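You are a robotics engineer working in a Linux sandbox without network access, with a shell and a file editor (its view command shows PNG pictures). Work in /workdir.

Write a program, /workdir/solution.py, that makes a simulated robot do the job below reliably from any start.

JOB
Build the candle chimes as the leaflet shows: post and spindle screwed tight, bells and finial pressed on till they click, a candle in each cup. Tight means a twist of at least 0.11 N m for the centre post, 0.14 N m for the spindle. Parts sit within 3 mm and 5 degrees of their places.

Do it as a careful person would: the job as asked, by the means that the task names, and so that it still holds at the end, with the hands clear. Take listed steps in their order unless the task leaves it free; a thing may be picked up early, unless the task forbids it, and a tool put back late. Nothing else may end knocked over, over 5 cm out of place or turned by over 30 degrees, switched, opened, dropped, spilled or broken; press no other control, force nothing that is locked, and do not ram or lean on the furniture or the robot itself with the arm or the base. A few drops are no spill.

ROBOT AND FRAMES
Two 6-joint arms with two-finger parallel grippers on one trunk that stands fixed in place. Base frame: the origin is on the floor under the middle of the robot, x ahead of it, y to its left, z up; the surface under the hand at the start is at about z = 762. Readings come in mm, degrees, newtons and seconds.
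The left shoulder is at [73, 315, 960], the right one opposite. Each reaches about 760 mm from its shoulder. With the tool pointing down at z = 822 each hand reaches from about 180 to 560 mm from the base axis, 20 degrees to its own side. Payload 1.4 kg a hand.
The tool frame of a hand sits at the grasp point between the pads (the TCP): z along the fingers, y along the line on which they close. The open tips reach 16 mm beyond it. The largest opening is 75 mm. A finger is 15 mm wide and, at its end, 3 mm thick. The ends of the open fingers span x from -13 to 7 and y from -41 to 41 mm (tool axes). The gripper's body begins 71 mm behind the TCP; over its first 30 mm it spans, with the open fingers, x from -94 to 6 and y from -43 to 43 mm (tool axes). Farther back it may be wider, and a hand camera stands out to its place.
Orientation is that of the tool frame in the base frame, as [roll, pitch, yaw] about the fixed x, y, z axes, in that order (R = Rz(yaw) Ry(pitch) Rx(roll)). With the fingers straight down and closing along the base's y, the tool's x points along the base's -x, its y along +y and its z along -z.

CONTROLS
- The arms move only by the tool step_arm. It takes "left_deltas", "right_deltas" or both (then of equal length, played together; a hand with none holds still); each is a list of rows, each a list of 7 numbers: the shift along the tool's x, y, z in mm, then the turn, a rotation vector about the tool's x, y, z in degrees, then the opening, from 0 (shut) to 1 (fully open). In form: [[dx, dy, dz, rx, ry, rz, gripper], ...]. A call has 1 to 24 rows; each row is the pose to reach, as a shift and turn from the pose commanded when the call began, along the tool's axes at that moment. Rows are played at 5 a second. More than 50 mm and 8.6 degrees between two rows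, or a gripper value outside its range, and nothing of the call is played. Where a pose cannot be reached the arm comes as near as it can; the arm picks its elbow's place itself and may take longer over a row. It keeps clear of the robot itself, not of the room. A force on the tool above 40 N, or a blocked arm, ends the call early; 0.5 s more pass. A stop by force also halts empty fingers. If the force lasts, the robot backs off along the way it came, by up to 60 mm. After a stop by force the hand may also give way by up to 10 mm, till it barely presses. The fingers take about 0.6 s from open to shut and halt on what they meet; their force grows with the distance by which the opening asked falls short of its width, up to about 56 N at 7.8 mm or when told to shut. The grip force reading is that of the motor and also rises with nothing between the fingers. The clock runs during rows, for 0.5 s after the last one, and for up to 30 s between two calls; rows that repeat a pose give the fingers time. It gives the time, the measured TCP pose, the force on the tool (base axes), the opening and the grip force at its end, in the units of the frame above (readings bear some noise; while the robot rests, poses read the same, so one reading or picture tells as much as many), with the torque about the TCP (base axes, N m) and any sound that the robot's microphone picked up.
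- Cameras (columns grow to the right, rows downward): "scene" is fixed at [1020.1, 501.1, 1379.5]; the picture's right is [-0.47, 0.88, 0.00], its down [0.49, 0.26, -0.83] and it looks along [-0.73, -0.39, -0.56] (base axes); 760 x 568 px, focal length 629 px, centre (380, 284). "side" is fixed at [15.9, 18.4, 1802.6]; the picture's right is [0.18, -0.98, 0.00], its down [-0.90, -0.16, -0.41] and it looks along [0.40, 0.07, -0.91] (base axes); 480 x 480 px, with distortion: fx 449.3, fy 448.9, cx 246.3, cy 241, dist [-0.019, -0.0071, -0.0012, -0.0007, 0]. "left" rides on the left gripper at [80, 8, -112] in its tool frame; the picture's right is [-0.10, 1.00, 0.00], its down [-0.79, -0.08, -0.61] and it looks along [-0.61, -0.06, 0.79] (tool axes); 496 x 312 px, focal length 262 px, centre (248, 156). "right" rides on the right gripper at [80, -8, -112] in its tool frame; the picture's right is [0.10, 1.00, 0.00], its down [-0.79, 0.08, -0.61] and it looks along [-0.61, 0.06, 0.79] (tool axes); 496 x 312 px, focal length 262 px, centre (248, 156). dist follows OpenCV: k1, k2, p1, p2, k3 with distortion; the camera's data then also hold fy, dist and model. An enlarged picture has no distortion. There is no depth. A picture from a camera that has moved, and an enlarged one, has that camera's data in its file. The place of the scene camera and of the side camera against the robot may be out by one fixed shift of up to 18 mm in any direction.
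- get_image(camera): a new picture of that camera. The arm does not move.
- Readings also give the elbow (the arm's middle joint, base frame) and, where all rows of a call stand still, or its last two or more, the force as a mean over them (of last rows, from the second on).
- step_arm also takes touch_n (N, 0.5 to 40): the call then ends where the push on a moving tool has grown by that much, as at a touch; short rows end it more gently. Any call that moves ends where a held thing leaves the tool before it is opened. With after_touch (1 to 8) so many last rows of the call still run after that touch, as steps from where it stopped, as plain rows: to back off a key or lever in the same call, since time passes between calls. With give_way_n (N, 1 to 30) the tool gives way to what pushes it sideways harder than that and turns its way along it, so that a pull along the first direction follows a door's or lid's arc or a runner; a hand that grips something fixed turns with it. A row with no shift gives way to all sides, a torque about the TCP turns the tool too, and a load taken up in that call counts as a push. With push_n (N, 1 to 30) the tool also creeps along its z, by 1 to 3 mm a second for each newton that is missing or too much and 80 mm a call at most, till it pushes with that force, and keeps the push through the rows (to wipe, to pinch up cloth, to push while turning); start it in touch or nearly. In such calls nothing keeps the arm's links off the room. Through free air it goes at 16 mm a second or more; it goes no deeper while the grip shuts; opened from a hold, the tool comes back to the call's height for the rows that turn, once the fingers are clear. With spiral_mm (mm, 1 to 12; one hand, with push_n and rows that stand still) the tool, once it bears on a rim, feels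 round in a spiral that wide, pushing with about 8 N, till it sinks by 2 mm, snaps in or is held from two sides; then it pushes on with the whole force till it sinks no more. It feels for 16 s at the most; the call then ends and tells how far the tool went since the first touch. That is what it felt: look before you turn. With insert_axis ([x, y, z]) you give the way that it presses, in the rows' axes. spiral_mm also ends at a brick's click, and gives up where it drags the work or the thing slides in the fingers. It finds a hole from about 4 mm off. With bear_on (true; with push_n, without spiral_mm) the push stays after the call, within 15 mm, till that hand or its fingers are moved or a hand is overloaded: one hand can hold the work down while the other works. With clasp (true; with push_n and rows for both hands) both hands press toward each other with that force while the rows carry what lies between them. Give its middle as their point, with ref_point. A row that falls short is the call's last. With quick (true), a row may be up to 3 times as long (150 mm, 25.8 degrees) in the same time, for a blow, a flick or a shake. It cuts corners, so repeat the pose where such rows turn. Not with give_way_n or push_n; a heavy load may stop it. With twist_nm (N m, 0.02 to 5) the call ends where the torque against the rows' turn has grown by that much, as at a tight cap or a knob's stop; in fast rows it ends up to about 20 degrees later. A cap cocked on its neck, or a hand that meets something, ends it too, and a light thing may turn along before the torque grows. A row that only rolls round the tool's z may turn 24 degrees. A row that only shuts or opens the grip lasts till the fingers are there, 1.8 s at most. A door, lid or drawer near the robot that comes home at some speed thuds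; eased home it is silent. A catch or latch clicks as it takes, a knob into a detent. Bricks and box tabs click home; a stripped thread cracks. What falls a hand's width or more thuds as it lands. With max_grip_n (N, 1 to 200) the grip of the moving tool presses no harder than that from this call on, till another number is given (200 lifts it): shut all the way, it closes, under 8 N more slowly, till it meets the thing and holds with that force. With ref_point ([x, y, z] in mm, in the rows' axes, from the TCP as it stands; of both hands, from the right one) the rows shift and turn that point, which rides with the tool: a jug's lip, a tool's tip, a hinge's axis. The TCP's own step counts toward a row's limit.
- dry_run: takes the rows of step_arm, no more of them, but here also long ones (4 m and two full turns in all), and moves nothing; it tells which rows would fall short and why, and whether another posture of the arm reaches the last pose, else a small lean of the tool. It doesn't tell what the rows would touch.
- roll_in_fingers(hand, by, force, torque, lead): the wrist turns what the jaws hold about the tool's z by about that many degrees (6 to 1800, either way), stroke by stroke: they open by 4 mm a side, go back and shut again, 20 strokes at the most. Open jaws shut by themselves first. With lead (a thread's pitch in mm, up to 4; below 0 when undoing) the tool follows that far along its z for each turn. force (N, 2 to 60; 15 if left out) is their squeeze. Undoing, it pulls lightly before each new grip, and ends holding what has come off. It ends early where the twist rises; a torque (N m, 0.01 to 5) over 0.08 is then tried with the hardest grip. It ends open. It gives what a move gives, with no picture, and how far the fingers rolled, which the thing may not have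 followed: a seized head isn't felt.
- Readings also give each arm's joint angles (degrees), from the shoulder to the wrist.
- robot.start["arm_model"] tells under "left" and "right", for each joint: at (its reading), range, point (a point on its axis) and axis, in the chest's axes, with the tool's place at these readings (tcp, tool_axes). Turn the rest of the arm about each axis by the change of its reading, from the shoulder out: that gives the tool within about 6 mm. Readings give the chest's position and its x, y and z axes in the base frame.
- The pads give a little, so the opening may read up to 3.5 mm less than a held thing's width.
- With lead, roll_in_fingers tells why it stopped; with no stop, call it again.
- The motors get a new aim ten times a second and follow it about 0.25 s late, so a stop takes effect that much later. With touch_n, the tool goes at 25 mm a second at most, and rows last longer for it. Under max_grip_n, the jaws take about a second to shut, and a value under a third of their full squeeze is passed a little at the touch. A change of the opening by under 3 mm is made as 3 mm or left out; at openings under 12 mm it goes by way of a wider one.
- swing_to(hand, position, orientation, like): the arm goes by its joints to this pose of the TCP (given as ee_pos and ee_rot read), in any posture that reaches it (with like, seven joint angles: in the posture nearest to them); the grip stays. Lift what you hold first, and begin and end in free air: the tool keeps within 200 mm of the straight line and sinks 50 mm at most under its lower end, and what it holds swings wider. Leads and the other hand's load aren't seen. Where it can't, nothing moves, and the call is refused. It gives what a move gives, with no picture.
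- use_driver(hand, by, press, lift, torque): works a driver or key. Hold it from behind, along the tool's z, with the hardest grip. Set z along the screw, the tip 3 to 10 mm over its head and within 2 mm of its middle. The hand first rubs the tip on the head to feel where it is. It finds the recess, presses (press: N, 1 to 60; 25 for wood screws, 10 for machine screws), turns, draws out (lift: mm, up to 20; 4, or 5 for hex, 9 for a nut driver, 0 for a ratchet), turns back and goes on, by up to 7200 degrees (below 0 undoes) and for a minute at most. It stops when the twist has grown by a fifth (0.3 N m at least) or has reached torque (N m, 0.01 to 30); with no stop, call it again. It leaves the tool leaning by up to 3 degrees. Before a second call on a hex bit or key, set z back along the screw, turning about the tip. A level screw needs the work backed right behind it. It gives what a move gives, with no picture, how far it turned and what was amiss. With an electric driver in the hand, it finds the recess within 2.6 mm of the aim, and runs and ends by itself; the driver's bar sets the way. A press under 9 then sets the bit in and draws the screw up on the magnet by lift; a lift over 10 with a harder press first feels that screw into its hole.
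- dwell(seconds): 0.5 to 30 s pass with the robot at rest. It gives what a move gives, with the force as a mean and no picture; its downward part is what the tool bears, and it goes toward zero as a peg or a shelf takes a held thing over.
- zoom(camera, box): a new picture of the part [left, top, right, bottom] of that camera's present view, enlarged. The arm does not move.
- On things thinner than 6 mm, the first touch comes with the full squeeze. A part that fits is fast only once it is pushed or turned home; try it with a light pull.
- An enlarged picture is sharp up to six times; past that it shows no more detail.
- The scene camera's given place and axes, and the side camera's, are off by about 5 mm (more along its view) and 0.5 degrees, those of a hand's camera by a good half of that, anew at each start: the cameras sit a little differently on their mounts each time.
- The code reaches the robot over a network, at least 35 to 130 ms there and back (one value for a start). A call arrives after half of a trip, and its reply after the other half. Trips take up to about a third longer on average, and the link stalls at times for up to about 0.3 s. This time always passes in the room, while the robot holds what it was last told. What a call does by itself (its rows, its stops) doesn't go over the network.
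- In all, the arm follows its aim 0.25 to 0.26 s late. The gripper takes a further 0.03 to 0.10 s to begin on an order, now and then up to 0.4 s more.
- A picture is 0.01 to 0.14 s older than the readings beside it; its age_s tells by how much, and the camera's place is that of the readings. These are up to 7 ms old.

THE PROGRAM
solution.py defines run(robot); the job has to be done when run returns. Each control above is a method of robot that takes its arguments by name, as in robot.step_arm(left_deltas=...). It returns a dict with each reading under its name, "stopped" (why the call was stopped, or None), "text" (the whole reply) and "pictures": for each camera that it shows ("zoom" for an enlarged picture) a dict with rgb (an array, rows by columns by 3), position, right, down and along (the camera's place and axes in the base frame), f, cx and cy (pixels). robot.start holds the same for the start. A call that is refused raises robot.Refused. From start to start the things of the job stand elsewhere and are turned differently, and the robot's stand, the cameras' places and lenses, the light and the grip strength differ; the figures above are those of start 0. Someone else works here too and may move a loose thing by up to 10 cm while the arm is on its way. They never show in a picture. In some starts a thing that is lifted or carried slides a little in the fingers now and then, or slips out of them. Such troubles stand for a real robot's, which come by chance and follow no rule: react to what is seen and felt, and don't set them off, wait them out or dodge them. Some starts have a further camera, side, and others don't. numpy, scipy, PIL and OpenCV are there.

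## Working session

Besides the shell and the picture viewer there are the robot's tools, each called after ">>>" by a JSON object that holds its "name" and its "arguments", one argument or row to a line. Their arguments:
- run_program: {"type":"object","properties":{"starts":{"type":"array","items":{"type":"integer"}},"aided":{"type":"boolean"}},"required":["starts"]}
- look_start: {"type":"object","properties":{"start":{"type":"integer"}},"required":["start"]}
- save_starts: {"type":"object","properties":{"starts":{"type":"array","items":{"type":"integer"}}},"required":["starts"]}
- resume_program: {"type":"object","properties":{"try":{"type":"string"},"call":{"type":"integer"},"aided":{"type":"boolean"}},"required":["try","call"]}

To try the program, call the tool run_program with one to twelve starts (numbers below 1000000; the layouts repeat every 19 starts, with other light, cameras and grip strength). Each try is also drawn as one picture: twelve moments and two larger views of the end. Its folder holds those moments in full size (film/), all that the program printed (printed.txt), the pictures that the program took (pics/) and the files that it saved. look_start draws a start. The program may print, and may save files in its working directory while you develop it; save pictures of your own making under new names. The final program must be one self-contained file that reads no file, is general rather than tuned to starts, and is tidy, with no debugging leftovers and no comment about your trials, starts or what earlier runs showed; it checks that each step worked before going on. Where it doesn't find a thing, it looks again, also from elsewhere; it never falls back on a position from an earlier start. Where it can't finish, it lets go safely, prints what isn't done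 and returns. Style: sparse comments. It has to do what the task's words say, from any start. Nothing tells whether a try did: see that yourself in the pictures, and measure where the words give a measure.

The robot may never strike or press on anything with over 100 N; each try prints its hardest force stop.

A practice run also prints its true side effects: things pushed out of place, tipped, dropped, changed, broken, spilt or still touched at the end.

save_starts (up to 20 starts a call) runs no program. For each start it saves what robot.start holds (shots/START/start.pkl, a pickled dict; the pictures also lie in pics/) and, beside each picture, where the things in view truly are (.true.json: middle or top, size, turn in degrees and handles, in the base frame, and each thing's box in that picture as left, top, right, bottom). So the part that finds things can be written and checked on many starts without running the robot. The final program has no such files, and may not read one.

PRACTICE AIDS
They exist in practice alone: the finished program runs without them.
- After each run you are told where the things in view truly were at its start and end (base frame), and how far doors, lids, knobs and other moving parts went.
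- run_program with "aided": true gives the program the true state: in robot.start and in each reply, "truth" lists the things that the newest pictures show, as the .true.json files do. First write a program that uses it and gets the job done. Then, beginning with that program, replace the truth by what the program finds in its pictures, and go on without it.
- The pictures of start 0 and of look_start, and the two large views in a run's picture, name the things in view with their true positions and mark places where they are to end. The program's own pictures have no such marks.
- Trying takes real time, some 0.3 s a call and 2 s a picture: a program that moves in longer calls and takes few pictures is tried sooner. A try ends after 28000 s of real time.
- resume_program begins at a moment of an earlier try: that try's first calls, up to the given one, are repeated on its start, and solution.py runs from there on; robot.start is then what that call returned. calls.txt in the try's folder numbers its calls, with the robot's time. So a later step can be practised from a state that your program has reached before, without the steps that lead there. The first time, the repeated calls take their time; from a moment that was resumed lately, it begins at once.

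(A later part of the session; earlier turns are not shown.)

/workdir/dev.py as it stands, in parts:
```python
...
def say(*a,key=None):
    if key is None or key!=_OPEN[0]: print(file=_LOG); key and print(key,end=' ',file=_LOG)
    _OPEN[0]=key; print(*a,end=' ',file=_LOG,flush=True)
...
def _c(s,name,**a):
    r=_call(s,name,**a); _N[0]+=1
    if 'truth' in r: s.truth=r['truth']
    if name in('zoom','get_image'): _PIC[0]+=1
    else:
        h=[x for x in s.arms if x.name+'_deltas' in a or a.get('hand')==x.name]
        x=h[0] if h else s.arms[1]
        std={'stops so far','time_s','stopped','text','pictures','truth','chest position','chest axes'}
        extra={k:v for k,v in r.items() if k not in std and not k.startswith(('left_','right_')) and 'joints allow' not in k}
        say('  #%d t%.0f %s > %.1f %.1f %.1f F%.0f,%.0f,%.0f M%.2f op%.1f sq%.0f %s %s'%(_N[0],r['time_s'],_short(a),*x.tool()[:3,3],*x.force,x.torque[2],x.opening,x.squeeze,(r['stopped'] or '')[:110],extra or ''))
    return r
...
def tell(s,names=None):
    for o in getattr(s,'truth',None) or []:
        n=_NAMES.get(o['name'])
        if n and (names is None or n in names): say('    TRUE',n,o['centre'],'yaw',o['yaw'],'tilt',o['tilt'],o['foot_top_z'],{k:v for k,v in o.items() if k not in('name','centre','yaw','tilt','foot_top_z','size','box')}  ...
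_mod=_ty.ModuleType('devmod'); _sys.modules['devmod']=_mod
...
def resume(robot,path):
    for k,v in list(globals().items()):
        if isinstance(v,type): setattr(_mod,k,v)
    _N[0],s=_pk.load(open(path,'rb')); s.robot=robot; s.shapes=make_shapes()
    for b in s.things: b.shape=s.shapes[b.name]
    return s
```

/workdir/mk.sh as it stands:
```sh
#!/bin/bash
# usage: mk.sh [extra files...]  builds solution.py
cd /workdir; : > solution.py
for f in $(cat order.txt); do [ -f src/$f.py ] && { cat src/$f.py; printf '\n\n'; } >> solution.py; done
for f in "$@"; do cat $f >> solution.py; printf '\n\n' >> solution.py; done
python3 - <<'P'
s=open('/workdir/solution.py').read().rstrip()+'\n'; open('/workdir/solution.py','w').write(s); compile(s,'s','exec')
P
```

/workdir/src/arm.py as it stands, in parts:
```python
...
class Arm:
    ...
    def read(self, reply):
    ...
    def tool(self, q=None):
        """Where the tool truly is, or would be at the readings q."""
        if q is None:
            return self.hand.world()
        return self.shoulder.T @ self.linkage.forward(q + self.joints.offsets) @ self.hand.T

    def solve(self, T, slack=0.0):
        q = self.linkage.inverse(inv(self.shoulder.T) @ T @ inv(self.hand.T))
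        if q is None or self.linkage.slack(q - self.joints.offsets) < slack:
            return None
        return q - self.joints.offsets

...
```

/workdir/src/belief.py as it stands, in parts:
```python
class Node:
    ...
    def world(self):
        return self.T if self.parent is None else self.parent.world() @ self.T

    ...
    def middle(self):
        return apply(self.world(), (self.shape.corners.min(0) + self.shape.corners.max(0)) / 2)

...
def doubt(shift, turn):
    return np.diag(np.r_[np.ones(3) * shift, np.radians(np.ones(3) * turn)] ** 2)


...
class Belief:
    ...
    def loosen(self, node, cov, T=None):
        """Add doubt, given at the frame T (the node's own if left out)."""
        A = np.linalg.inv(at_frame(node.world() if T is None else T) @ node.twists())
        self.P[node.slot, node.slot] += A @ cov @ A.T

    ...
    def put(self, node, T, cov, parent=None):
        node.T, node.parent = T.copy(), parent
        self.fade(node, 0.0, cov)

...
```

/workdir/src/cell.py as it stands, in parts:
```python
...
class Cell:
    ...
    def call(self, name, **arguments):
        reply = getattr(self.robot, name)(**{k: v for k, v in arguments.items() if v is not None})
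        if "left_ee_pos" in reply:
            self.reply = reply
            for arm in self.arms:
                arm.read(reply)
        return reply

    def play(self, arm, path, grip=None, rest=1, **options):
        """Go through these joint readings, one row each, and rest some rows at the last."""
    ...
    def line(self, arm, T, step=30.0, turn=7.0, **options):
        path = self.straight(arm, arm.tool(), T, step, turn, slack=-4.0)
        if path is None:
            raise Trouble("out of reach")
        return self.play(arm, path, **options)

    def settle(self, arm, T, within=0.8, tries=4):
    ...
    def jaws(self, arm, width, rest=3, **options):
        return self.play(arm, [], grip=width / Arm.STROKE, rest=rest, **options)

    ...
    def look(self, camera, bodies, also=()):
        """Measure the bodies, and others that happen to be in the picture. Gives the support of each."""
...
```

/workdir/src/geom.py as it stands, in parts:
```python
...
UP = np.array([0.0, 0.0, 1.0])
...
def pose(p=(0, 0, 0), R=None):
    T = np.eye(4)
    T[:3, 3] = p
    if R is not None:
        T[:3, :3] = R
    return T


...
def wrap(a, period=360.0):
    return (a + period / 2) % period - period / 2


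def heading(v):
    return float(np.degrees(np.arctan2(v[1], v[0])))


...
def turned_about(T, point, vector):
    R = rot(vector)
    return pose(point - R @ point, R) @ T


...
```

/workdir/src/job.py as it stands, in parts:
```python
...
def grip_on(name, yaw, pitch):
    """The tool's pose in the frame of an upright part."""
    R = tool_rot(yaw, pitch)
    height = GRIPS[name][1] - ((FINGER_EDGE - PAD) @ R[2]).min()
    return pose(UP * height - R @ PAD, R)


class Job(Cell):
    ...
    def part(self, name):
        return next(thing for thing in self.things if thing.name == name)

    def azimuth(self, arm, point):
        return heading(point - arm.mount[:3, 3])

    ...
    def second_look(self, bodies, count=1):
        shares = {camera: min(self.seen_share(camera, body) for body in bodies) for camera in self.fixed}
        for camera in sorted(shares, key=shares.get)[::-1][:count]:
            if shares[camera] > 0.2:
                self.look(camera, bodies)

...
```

View /tmp/m.png

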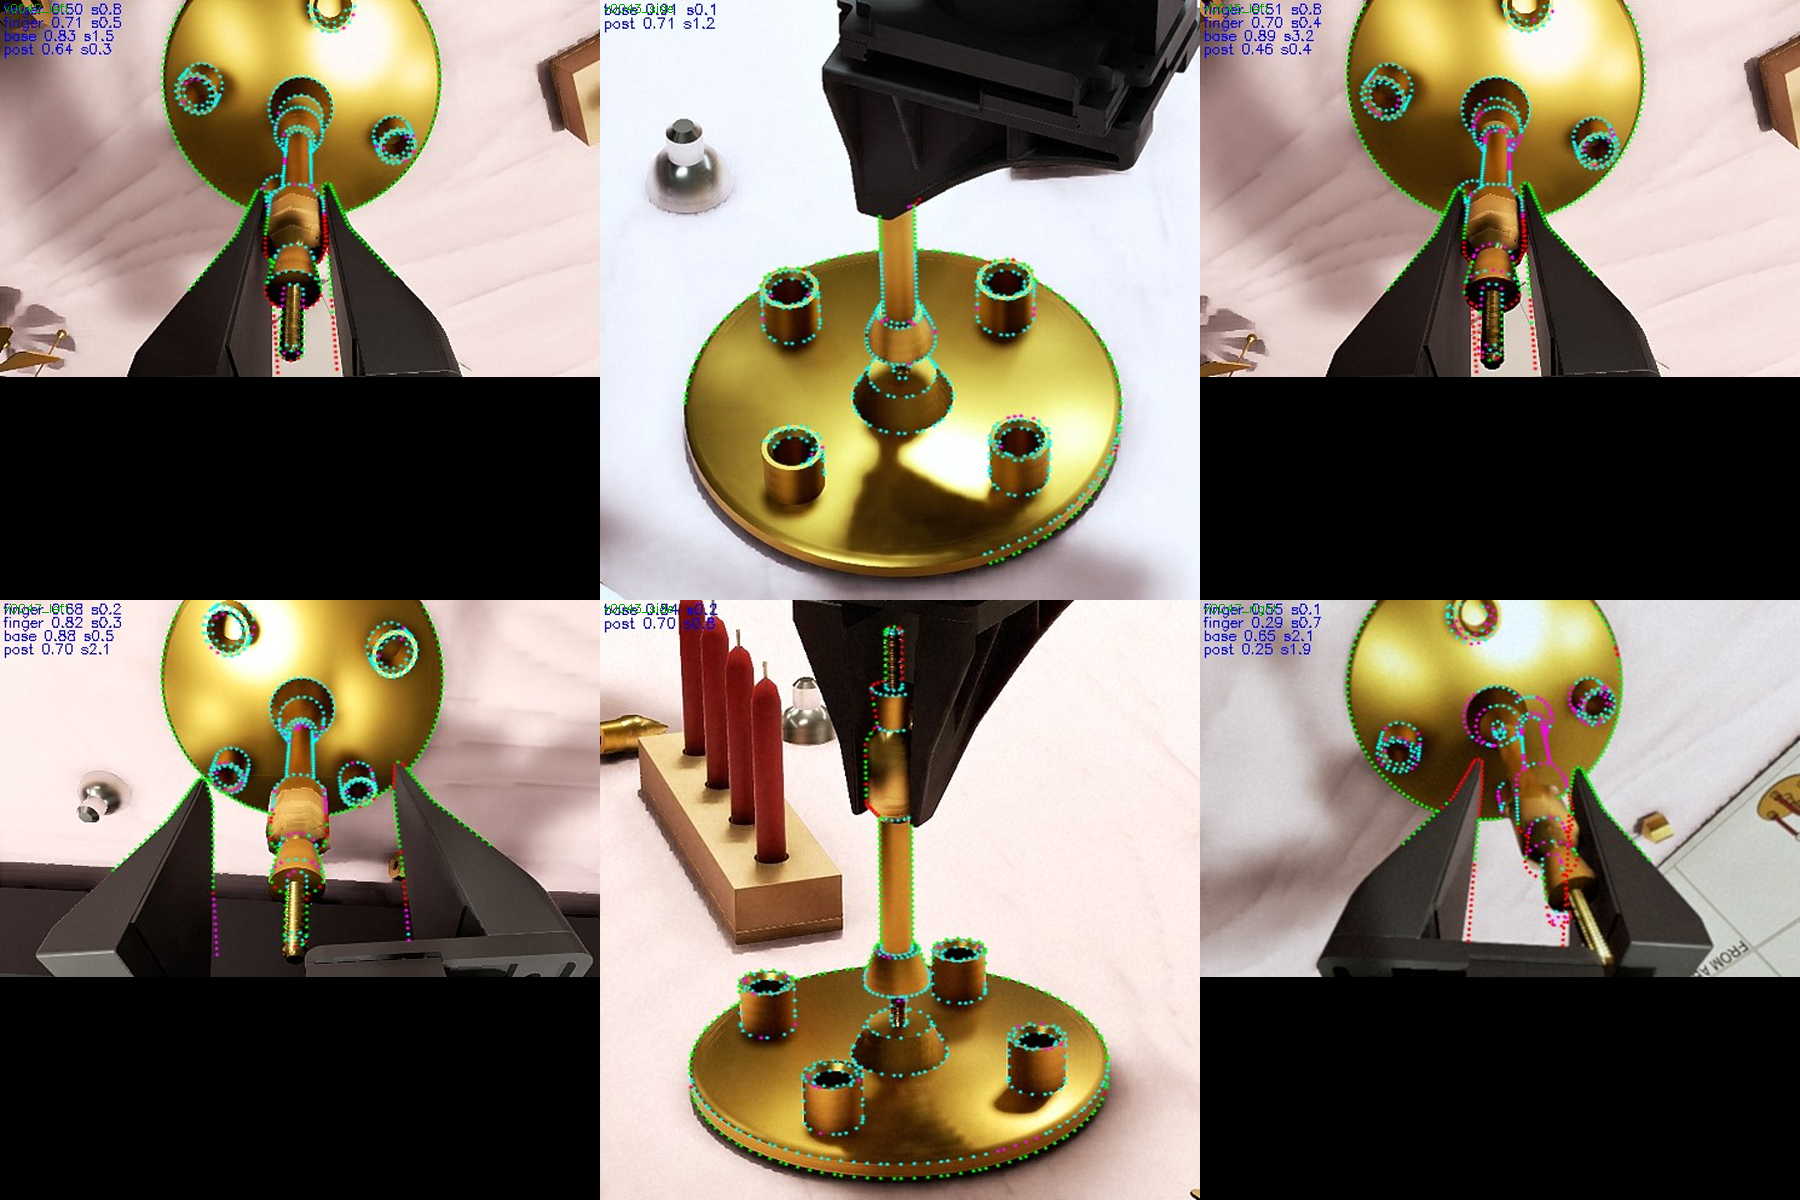

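```bash
cd /workdir; cat > exp/common.py <<'E'
E
sed -n '1,/^def run/p' exp/x1.py | sed '$d' > exp/common.py
cat > exp/x2.py <<'E'
def run(robot):
    s=resume(robot,'/workdir/runs/007_start11/ck_on.pkl'); arm=s.arms[0]; post=s.part('post'); base=s.part('base')
    s.belief.put(post,pose([0,0,26]),doubt([.2,.2,.5],[.2,.2,10]),base); arm.held=None
    s.look(arm.name,[base,post]); s.second_look([base,post]); tell(s,['post','base'])
    az=s.azimuth(arm,base.middle())
    def at(a): return pose(post.world()[:3,3])@grip_on('post',az+a,0)
    def arc(a,b,n=8): return [arm.solve(at(x)) for x in np.linspace(a,b,int(abs(a-b)/n)+2)[1:]]
    a=wrap(heading(-arm.tool()[:3,0])-az); say('a',a)
    for k in range(12):
        r=s.play(arm,arc(a,-85),twist_nm=.15); a=wrap(heading(-arm.tool()[:3,0])-az); say('a',a)
        s.jaws(arm,42,rest=2)
        s.belief.loosen(base,doubt([3,3,0],[0,0,5])); s.belief.loosen(post,doubt([0,0,.4],[0,0,0]))
        s.look(arm.name,[base,post]); say('z %.1f'%post.T[2,3]); tell(s,['post','base'])
        s.play(arm,arc(a,85)); a=85
        s.look(arm.name,[base,post]); s.settle(arm,at(85),1,2)
        s.jaws(arm,0,rest=3,max_grip_n=20)
E
./mk.sh dev.py exp/common.py exp/x2.py
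```

```text
(no output)
```

>>> {"name": "resume_program", "arguments": {
  "try": "007_start11",
  "call": 45,
  "aided": true
}}

```text
start 11: the program ran to its end; ended at 272 s after 103 calls; force stops 0; side effects: ch post is still touched; picture: runs/008_start11/film.png
truly, at the start (base frame, mm): chime base middle [303.0, 69.0, 779.0], turned 87.0 degrees; chime candle middle [380.0, 358.0, 818.0], turned -90.0 degrees; chime candle middle [380.0, 313.0, 818.0], turned -90.0 degrees; chime candle middle [380.0, 268.0, 818.0], turned -90.0 degrees; chime candle middle [380.0, 223.0, 818.0], turned -90.0 degrees; bell arm middle [202.0, -241.0, 775.0], turned -100.0 degrees; vane wheel middle [335.0, -252.0, 806.0], turned 162.0 degrees; centre post middle [269.0, -97.0, 830.0], turned -62.0 degrees; spindle middle [176.0, -49.0, 773.0], turned -147.0 degrees; bell middle [232.0, 199.0, 777.0], turned -149.0 degrees; bell middle [219.0, 347.0, 777.0], turned -105.0 degrees; flame finial middle [453.0, 270.0, 771.0], turned 84.0 degrees; candle rack middle [380.0, 290.0, 775.0], turned -90.0 degrees; leaflet middle [585.0, -163.0, 895.0], turned -73.0 degrees
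truly, at the end (base frame, mm): chime base middle [304.0, 70.0, 779.0], turned 83.0 degrees; chime candle middle [380.0, 358.0, 818.0], turned -90.0 degrees; chime candle middle [380.0, 313.0, 818.0], turned -90.0 degrees; chime candle middle [380.0, 268.0, 818.0], turned -90.0 degrees; chime candle middle [380.0, 223.0, 818.0], turned -90.0 degrees; bell arm middle [202.0, -241.0, 775.0], turned -100.0 degrees; vane wheel middle [335.0, -252.0, 806.0], turned 162.0 degrees; centre post middle [304.0, 70.0, 853.0], turned 58.0 degrees; spindle middle [176.0, -49.0, 773.0], turned -147.0 degrees; bell middle [232.0, 199.0, 777.0], turned -149.0 degrees; bell middle [219.0, 347.0, 777.0], turned -105.0 degrees; flame finial middle [453.0, 270.0, 771.0], turned 84.0 degrees; candle rack middle [380.0, 290.0, 775.0], turned -90.0 degrees; leaflet middle [585.0, -163.0, 895.0], turned -73.0 degrees; travel candle middle [-30.0, -570.0, 758.0], turned -168.0 degrees; tea light box middle [-20.0, -670.0, 757.0], turned 178.0 degrees
```

```bash
cd /workdir; cat runs/008_start11/log.txt | grep -v '@' | sed 's/\.0\b//g; s/    TRUE//; s/ tilt/ t/' | cut -c1-210
```

```text
 base [303, 69, 779] yaw 87 t 0 [762, 796]  
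 post [303, 69, 857] yaw 63 t 0 [788, 925]  
a 15.902116782374264 
  #48 t90 L14 3.5mm 100.9d g0 twist_=0.15 > 302.5 69.6 871.1 F-0,-0,11 M0.05 op21 sq37   
a -83.76777619396852 
  #49 t92 L3 0.0mm 0.0d g42 > 299.7 70.5 861.5 F1,-2,5 M0.01 op42 sq0   
z 25.5 
 base [303, 69, 779] yaw 87 t 0 [762, 796]  
 post [303, 69, 856] yaw -36 t 0 [788, 925]  
  #51 t97 L21 13.4mm 161.7d g42 > 296.1 67.4 863.7 F5,-4,-1 M-0.08 op42 sq0   
  #52 t98 L2 0.4mm 7.7d g42 > 295.8 68.2 863.3 F1,-1,-1 M-0.03 op42 sq0   
  #54 t99 L2 11.8mm 1.6d g42 touch_=9 > 300 67.4 871.3 F4,-4,-0 M-0.06 op42 sq0   
  #55 t100 L2 1.8mm 0.3d g42 > 300.5 68.1 872.4 F-0,0,-0 M0.03 op42 sq0   
  #56 t103 L4 0.0mm 0.0d g0 max_gr=20 > 300.5 68.6 873.5 F-0,0,-0 M0.02 op20.8 sq16   
  #57 t109 L21 3.3mm 162.3d g0 twist_=0.15 > 302.5 70.4 873.1 F-0,1,1 M0.03 op20.6 sq16   
  #58 t110 L2 0.2mm 7.7d g0 twist_=0.15 > 302.7 70.1 873.3 F1,-1,0 M0.01 op20.6 sq16   
a -84.18550010589335 
  #59 t111 L3 0.0mm 0.0d g42 > 302.8 71 872.9 F0,-1,1 M0.02 op41.6 sq0   
z 25.5 
 base [303, 69, 779] yaw 87 t 0 [762, 796]  
 post [303, 69, 856] yaw 158 t 0 [787, 924]  
  #61 t116 L21 3.4mm 161.8d g42 > 301.6 67.7 872 F2,-3,0 M-0.06 op41.6 sq0   
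  #62 t117 L2 0.3mm 7.7d g42 > 301.5 67.4 872.6 F1,-1,-0 M-0.03 op41.6 sq0   
  #64 t118 L2 2.7mm 0.7d g42 > 300.9 67.9 872.2 F1,-1,0 M0.00 op41.6 sq0   
  #65 t119 L2 1.1mm 0.2d g42 > 300.9 68.9 872.5 F1,-2,-0 M0.01 op41.6 sq0   
  #66 t122 L4 0.0mm 0.0d g0 max_gr=20 > 301.6 70 873.3 F-1,-0,-0 M0.00 op20.4 sq17   
  #67 t128 L21 4.2mm 162.5d g0 twist_=0.15 > 301.6 68.9 873.2 F3,-3,2 M0.09 op20 sq16   
  #68 t129 L2 0.2mm 7.7d g0 twist_=0.15 > 301.7 69.2 872.9 F1,-1,2 M0.01 op20 sq16   
a -84.53454461851635 
  #69 t130 L3 0.0mm 0.0d g42 > 301.8 69.7 872.4 F1,-1,1 M0.03 op42 sq0   
z 25.2 
 base [303, 69, 779] yaw 87 t 0 [762, 796]  
 post [303, 69, 855] yaw -14 t 0 [787, 924]  
  #71 t136 L21 3.4mm 162.0d g42 > 300.7 68.6 870.7 F-3,2,-2 M-0.05 op42 sq0   
  #72 t137 L2 0.3mm 7.7d g42 > 300.7 67.9 870.6 F0,-0,0 M0.00 op42 sq0   
  #74 t138 L2 2.4mm 0.7d g42 > 300.5 68.8 872.8 F0,-2,0 M0.00 op42 sq0   
  #75 t141 L4 0.0mm 0.0d g0 max_gr=20 > 301.6 70 872.8 F-0,0,-0 M-0.02 op20.8 sq17   
  #76 t147 L21 4.0mm 162.8d g0 twist_=0.15 > 301.1 68.4 872.4 F1,-3,1 M0.08 op20.8 sq17   
  #77 t148 L2 0.2mm 7.7d g0 twist_=0.15 > 302.1 69.3 872.7 F2,-5,1 M0.08 op20.8 sq16   
a -84.47692607124213 
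  #78 t150 L3 0.0mm 0.0d g42 > 301.4 68.8 872.4 F1,-1,1 M0.02 op41.8 sq0   
z 24.9 
 base [303, 69, 779] yaw 87 t 0 [762, 796]  
 post [303, 69, 855] yaw 174 t 0 [786, 923]  
  #80 t155 L21 2.8mm 161.9d g42 > 300.1 69 870.5 F1,-1,-2 M0.06 op41.8 sq0   
  #81 t156 L2 0.3mm 7.7d g42 > 300.5 68.7 870.8 F1,-1,-0 M-0.04 op41.8 sq0   
  #83 t157 L2 1.5mm 0.6d g42 > 299.8 69.2 872 F1,-1,0 M-0.03 op41.8 sq0   
  #84 t160 L4 0.0mm 0.0d g0 max_gr=20 > 300 69.2 872.2 F-1,1,0 M-0.07 op21.2 sq17   
  #85 t167 L21 2.9mm 162.4d g0 twist_=0.15 > 301.7 69.3 871.8 F0,-2,4 M0.07 op21.2 sq16   
  #86 t168 L2 0.2mm 7.7d g0 twist_=0.15 > 301.7 70.8 871.3 F-2,1,-0 M0.07 op21.2 sq16   
a -84.5401888311037 
  #87 t169 L3 0.0mm 0.0d g42 > 301.7 69.7 871.5 F1,-1,0 M0.03 op42.2 sq0   
z 24.5 
 base [303, 69, 779] yaw 87 t 0 [762, 796]  
 post [303, 69, 854] yaw 5 t 0 [786, 923]  
  #89 t174 L21 2.4mm 162.1d g42 > 300.9 68.7 870.8 F1,-1,1 M-0.04 op42.2 sq0   
  #90 t175 L2 0.3mm 7.7d g42 > 300.6 68.7 871.1 F1,-1,0 M-0.03 op42.2 sq0   
  #92 t178 L4 0.0mm 0.0d g0 max_gr=20 > 299 68.4 871.7 F-1,1,0 M0.00 op21.2 sq16   
  #93 t185 L21 2.5mm 162.0d g0 twist_=0.15 > 301.5 70.1 871.2 F1,-2,1 M0.00 op21 sq17   
  #94 t186 L2 0.2mm 7.7d g0 twist_=0.15 > 301.7 69.9 871.2 F1,-1,2 M0.02 op21 sq17   
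a -84.2595749980799 
  #95 t187 L3 0.0mm 0.0d g42 > 301.7 69.9 871.1 F1,-1,0 M0.05 op42 sq0   
z 24 
 base [303, 69, 779] yaw 87 t 0 [762, 796]  
 post [303, 69, 854] yaw -162 t 0 [785, 922]  
  #97 t192 L21 2.5mm 161.6d g42 > 299.6 67.8 870.3 F-1,1,-0 M-0.02 op42 sq0   
  #98 t193 L2 0.3mm 7.7d g42 > 299.6 67.5 870.4 F-1,0,-0 M0.00 op42 sq0   
  #100 t194 L2 1.8mm 1.1d g42 > 299.3 68.1 870.6 F-0,-0,0 M-0.04 op42 sq0   
  #101 t197 L4 0.0mm 0.0d g0 max_gr=20 > 299.7 69.3 871.1 F-1,0,-0 M0.03 op20 sq18   
  #102 t202 L21 3.2mm 162.7d g0 twist_=0.15 > 301.2 69.8 870.9 F2,-2,2 M0.04 op20 sq18   
  #103 t203 L2 0.2mm 7.7d g0 twist_=0.15 > 301.4 69.9 870.6 F0,0,-0 M0.03 op20 sq17   
a -84.52957230389731 
  #104 t204 L3 0.0mm 0.0d g42 > 301.8 69.9 870.5 F2,-1,-0 M0.06 op42 sq0   
z 23.7 
 base [303, 69, 779] yaw 87 t 0 [762, 796]  
 post [303, 69, 853] yaw 29 t 0 [785, 922]  
  #106 t209 L21 2.3mm 161.8d g42 > 298.7 68.4 870.1 F1,-2,-0 M-0.02 op42 sq0   
  #107 t210 L2 0.3mm 7.7d g42 > 298.8 67.3 870.1 F1,-1,-1 M0.03 op42 sq0   
  #109 t212 L2 2.8mm 0.6d g42 > 299.8 68.3 870.4 F-0,0,-0 M-0.03 op42 sq0   
  #110 t214 L4 0.0mm 0.0d g0 max_gr=20 > 299.2 68.6 871 F-0,0,1 M0.01 op20.8 sq16   
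  #111 t220 L21 3.0mm 162.2d g0 twist_=0.15 > 300.9 69.8 870.8 F2,-4,2 M0.03 op20.8 sq17   
  #112 t220 L2 0.2mm 7.7d g0 twist_=0.15 > 300.9 69.8 870.5 F-0,-1,1 M0.02 op20.8 sq17   
a -84.3176513371829 
  #113 t222 L3 0.0mm 0.0d g42 > 301 69.8 870.5 F0,-0,1 M-0.04 op41.8 sq0   
z 23.2 
 base [303, 69, 779] yaw 87 t 0 [762, 796]  
 post [303, 69, 853] yaw -141 t 0 [785, 922]  
  #115 t227 L21 2.3mm 161.9d g42 > 298.4 69.6 870.3 F2,-2,0 M-0.03 op41.8 sq0   
  #116 t228 L2 0.3mm 7.7d g42 > 298.8 69.2 869.3 F0,-1,0 M-0.01 op41.8 sq0   
  #118 t229 L2 1.5mm 0.9d g42 > 299 68.7 870.1 F0,-2,0 M-0.02 op41.8 sq0   
  #119 t232 L4 0.0mm 0.0d g0 max_gr=20 > 298.3 68.3 871.6 F0,1,0 M-0.01 op21.2 sq16   
  #120 t238 L21 3.3mm 162.6d g0 twist_=0.15 > 300.5 71.2 870.9 F0,2,-1 M-0.09 op21.2 sq17 stopped in row 21 (left hand): the torque grew by the amount asked; the commanded pose is now the measured one {'stopped
a -65.7305169759022 
  #121 t239 L3 0.0mm 0.0d g42 > 300.6 70.8 870.8 F-2,1,-1 M-0.04 op42.2 sq0   
z 22.7 
 base [303, 69, 779] yaw 87 t 0 [762, 796]  
 post [303, 69, 853] yaw 69 t 0 [784, 921]  
  #123 t244 L20 3.2mm 150.8d g42 > 298.2 68.2 868.3 F2,-1,1 M-0.02 op42.2 sq0   
  #125 t245 L2 2.1mm 0.7d g42 > 298.4 68.4 870 F1,-1,-0 M-0.06 op42.2 sq0   
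  #126 t248 L4 0.0mm 0.0d g0 max_gr=20 > 298.8 69.1 870.7 F-1,1,0 M-0.01 op20.4 sq16   
  #127 t249 L21 3.6mm 162.5d g0 twist_=0.15 > 298.2 68.5 870.9 F1,-1,1 M-0.02 op20.6 sq17 stopped in row 3 (left hand): the torque grew by the amount asked; the commanded pose is now the measured one {'stopped 
a 76.65542870108465 
  #128 t250 L3 0.0mm 0.0d g42 > 298.1 68.9 870.4 F-0,-0,-0 M0.04 op41.6 sq0   
z 22.4 
 base [303, 69, 779] yaw 87 t 0 [762, 796]  
 post [303, 69, 853] yaw 62 t 0 [784, 921]  
  #130 t252 L3 1.0mm 8.5d g42 > 297.6 67.7 868.5 F1,-1,-1 M-0.01 op41.6 sq0   
  #132 t253 L2 1.6mm 0.3d g42 > 298.3 67.8 869.3 F1,-1,0 M0.00 op41.6 sq0   
  #133 t256 L4 0.0mm 0.0d g0 max_gr=20 > 297.9 68.5 868.9 F-1,1,-1 M0.01 op20 sq17   
  #134 t257 L21 3.3mm 162.3d g0 twist_=0.15 > 298.6 68.5 869.1 F2,-1,1 M-0.13 op20 sq17 stopped in row 2 (left hand): the torque grew by the amount asked; the commanded pose is now the measured one {'stopped in
a 81.66230495747493 
  #135 t258 L3 0.0mm 0.0d g42 > 298.1 67.9 869 F1,0,0 M-0.02 op42 sq0   
z 22.3 
 base [304, 70, 779] yaw 83 t 0 [762, 796]  
 post [304, 70, 853] yaw 60 t 0 [784, 921]  
  #137 t259 L2 1.0mm 3.2d g42 > 297 69.2 866.7 F2,-2,-0 M-0.02 op42 sq0   
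  #139 t260 L2 3.6mm 0.4d g42 > 298.5 69.5 869.6 F-0,-1,-0 M-0.02 op42 sq0   
  #140 t263 L4 0.0mm 0.0d g0 max_gr=20 > 298.4 69.2 871.4 F-2,1,-0 M-0.03 op20.4 sq17   
  #141 t264 L21 5.1mm 162.5d g0 twist_=0.15 > 298.1 69 871.5 F2,-2,1 M-0.03 op20 sq16 stopped in row 3 (left hand): the torque grew by the amount asked; the commanded pose is now the measured one {'stopped in r
a 77.50355598785325 
  #142 t266 L3 0.0mm 0.0d g42 > 297.9 69.2 871.1 F2,-0,-0 M0.00 op42 sq0   
z 22.2 
 base [304, 70, 779] yaw 83 t 0 [762, 796]  
 post [304, 70, 853] yaw 58 t 0 [784, 921]  
  #144 t267 L2 1.9mm 7.6d g42 > 297 68.7 867.5 F1,0,0 M-0.02 op42 sq0   
  #146 t268 L2 2.1mm 0.4d g42 > 298 69.6 868.4 F1,0,0 M-0.01 op42 sq0   
  #147 t269 L2 1.2mm 0.2d g42 > 298.9 68.3 869.6 F-0,0,-1 M0.00 op42 sq0   
  #148 t272 L4 0.0mm 0.0d g0 max_gr=20 > 298.9 69.5 870 F1,-2,0 M0.00 op20.6 sq16   
```

```bash
cd /workdir; sed -n '125,127p' runs/008_start11/calls.txt; python3 - <<'E'
s=open('dev.py').read()
s=s.replace("    for b in s.things: b.shape=s.shapes[b.name]\n","    for b in s.things: b.shape=s.shapes[b.name]\n    if 'left_ee_pos' in robot.start:\n        for a in s.arms: a.read(robot.start)\n")
s=s.replace("say('    TRUE',n,o['centre'],'yaw',o['yaw'],'tilt',o['tilt'],o['foot_top_z'],{k:v for k,v in o.items() if k not in('name','centre','yaw','tilt','foot_top_z','size','box')} or '')",
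"say('%s %d,%d,%d y%d t%d f%d;'%(n,*o['centre'],o['yaw'],o['tilt'],o['foot_top_z'][0]),key='    TRUE')")
s=s.replace("(r['stopped'] or '')[:110]","(r['stopped'] or '').replace('stopped in ','').replace(' hand)',')')[:70]").replace("if k not in std and","if k not in std and not k.startswith('stopped') and")
open('dev.py','w').write(s)
E
cat > exp/x2.py <<'E'
def run(robot):
    s=resume(robot,'/workdir/runs/007_start11/ck_on.pkl'); arm=s.arms[0]; post=s.part('post'); base=s.part('base')
    s.belief.put(post,pose([0,0,22]),doubt([.2,.2,.5],[.2,.2,10]),base); arm.held=None
    s.look(arm.name,[base,post]); tell(s,['post','base'])
    s.jaws(arm,0,rest=2,max_grip_n=200)
    s.play(arm,[],rest=3,push_n=12)
    for k in range(16):
        T=turned_about(arm.tool(),post.world()[:3,3],-UP*np.radians(3)); s.line(arm,T,turn=1.5,rest=3); say('yaw %.1f'%heading(arm.tool()[:3,0]),key='  >')
        s.call('zoom',camera='scene',box=[0,0,760,568]); tell(s,['post','base'])
E
./mk.sh dev.py exp/common.py exp/x2.py
```

```text
125 245.0 s step_arm
126 247.9 s step_arm
127 249.1 s step_arm
```

>>> {"name": "resume_program", "arguments": {
  "try": "008_start11",
  "call": 126,
  "aided": true
}}

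```text
start 11: the program ran to its end; ended at 279 s after 35 calls; force stops 0; side effects: ch post is still touched; picture: runs/009_start11/film.png
truly, at the start (base frame, mm): chime base middle [303.0, 69.0, 779.0], turned 87.0 degrees; chime candle middle [380.0, 358.0, 818.0], turned -90.0 degrees; chime candle middle [380.0, 313.0, 818.0], turned -90.0 degrees; chime candle middle [380.0, 268.0, 818.0], turned -90.0 degrees; chime candle middle [380.0, 223.0, 818.0], turned -90.0 degrees; bell arm middle [202.0, -241.0, 775.0], turned -100.0 degrees; vane wheel middle [335.0, -252.0, 806.0], turned 162.0 degrees; centre post middle [269.0, -97.0, 830.0], turned -62.0 degrees; spindle middle [176.0, -49.0, 773.0], turned -147.0 degrees; bell middle [232.0, 199.0, 777.0], turned -149.0 degrees; bell middle [219.0, 347.0, 777.0], turned -105.0 degrees; flame finial middle [453.0, 270.0, 771.0], turned 84.0 degrees; candle rack middle [380.0, 290.0, 775.0], turned -90.0 degrees; leaflet middle [585.0, -163.0, 895.0], turned -73.0 degrees
truly, at the end (base frame, mm): chime base middle [300.0, 70.0, 779.0], turned 65.0 degrees; chime candle middle [380.0, 358.0, 818.0], turned -90.0 degrees; chime candle middle [380.0, 313.0, 818.0], turned -90.0 degrees; chime candle middle [380.0, 268.0, 818.0], turned -90.0 degrees; chime candle middle [380.0, 223.0, 818.0], turned -90.0 degrees; bell arm middle [202.0, -241.0, 775.0], turned -100.0 degrees; vane wheel middle [335.0, -252.0, 806.0], turned 162.0 degrees; centre post middle [300.0, 70.0, 853.0], turned 40.0 degrees; spindle middle [176.0, -49.0, 773.0], turned -147.0 degrees; bell middle [232.0, 199.0, 777.0], turned -149.0 degrees; bell middle [219.0, 347.0, 777.0], turned -105.0 degrees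; flame finial middle [453.0, 270.0, 771.0], turned 84.0 degrees; candle rack middle [380.0, 290.0, 775.0], turned -90.0 degrees; leaflet middle [585.0, -163.0, 895.0], turned -73.0 degrees; travel candle middle [-30.0, -570.0, 758.0], turned -168.0 degrees; tea light box middle [-20.0, -670.0, 757.0], turned 178.0 degrees
```

```bash
cd /workdir; cat runs/009_start11/log.txt | grep -v '@' | tr '\n' ' ' | sed 's/  #/\n#/g; s/  */ /g' | cut -c1-260
```

```text
 TRUE base 303,69,779 y87 t0 f762; post 303,69,853 y69 t0 f784; 
#47 t250 L3 0.0mm 0.0d g0 max_gr=200 > 301.3 68.0 870.3 F0,1,0 M0.10 op19.8 sq57 
#48 t251 L4 0.0mm 0.0d g0 push_n=12 > 301.4 67.7 869.5 F1,-0,11 M0.10 op19.8 sq57 
#49 t253 L6 0.1mm 3.0d g0 > 301.0 67.7 869.6 F-0,-1,8 M0.21 op19.8 sq56 > yaw -139.7 TRUE base 303,69,779 y87 t0 f762; post 303,69,853 y67 t0 f784; 
#51 t255 L6 0.1mm 3.0d g0 > 301.0 67.6 869.4 F-3,2,8 M0.21 op19.8 sq56 > yaw -142.7 TRUE base 303,69,779 y87 t0 f762; post 303,69,853 y64 t0 f784; 
#53 t256 L5 0.1mm 3.0d g0 > 300.7 67.4 869.4 F-2,1,7 M0.45 op19.8 sq55 > yaw -144.3 TRUE base 303,69,779 y87 t0 f762; post 303,69,853 y62 t0 f784; 
#55 t258 L6 0.1mm 3.0d g0 > 300.7 67.9 869.3 F-2,1,7 M0.59 op19.8 sq56 > yaw -146.1 TRUE base 304,69,779 y86 t0 f762; post 304,69,853 y61 t0 f784; 
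#57 t260 L5 0.1mm 3.0d g0 > 300.6 67.9 869.3 F-2,2,6 M0.67 op19.8 sq56 > yaw -148.4 TRUE base 303,69,779 y84 t0 f762; post 303,69,853 y59 t0 f784; 
#59 t262 L6 0.1mm 3.0d g0 > 299.9 68.2 869.2 F-0,0,6 M0.58 op20.0 sq57 > yaw -151.4 TRUE base 303,69,779 y81 t0 f762; post 303,69,853 y56 t0 f784; 
#61 t263 L5 0.1mm 3.0d g0 > 299.5 68.5 869.1 F-2,1,7 M0.62 op20.0 sq57 > yaw -154.4 TRUE base 302,69,779 y78 t0 f762; post 302,69,853 y53 t0 f784; 
#63 t265 L5 0.1mm 3.0d g0 > 299.4 68.4 869.2 F-2,2,6 M0.63 op20.0 sq56 > yaw -157.4 TRUE base 302,69,779 y76 t0 f762; post 302,69,853 y51 t0 f784; 
#65 t267 L6 0.1mm 3.0d g0 > 298.7 68.9 869.2 F-1,2,6 M0.63 op20.0 sq57 > yaw -160.5 TRUE base 301,70,779 y73 t0 f762; post 301,70,853 y48 t0 f784; 
#67 t269 L6 0.1mm 3.0d g0 > 298.4 69.1 869.1 F-1,2,8 M0.65 op20.0 sq57 > yaw -163.3 TRUE base 301,70,779 y71 t0 f762; post 301,70,853 y46 t0 f784; 
#69 t270 L5 0.1mm 3.0d g0 > 297.9 69.2 869.1 F-1,2,7 M0.60 op20.0 sq57 > yaw -166.4 TRUE base 300,70,779 y68 t0 f762; post 300,70,853 y43 t0 f784; 
#71 t272 L6 0.2mm 3.0d g0 > 298.0 69.2 869.1 F-0,1,7 M0.72 op20.2 sq58 > yaw -168.9 TRUE base 300,69,779 y67 t0 f762; post 300,69,853 y42 t0 f784; 
#73 t274 L5 0.2mm 3.0d g0 > 298.0 69.6 869.0 F-1,0,6 M0.53 op20.4 sq58 > yaw -172.3 TRUE base 300,70,779 y66 t0 f762; post 300,70,853 y41 t0 f784; 
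#75 t275 L5 0.2mm 3.0d g0 > 298.1 69.5 868.9 F-1,2,7 M0.56 op20.6 sq58 > yaw -175.8 TRUE base 300,70,779 y65 t0 f762; post 300,70,853 y40 t0 f784; 
#77 t277 L5 0.2mm 3.0d g0 > 298.5 69.7 868.9 F-0,1,7 M0.54 op20.6 sq58 > yaw -178.9 TRUE base 300,70,779 y65 t0 f762; post 300,70,853 y40 t0 f784; 
#79 t279 L5 0.2mm 3.0d g0 > 299.0 69.6 868.8 F-1,1,7 M0.49 op20.8 sq58 > yaw 177.8 TRUE base 300,70,779 y65 t0 f762; post 300,70,853 y40 t0 f784; 
```

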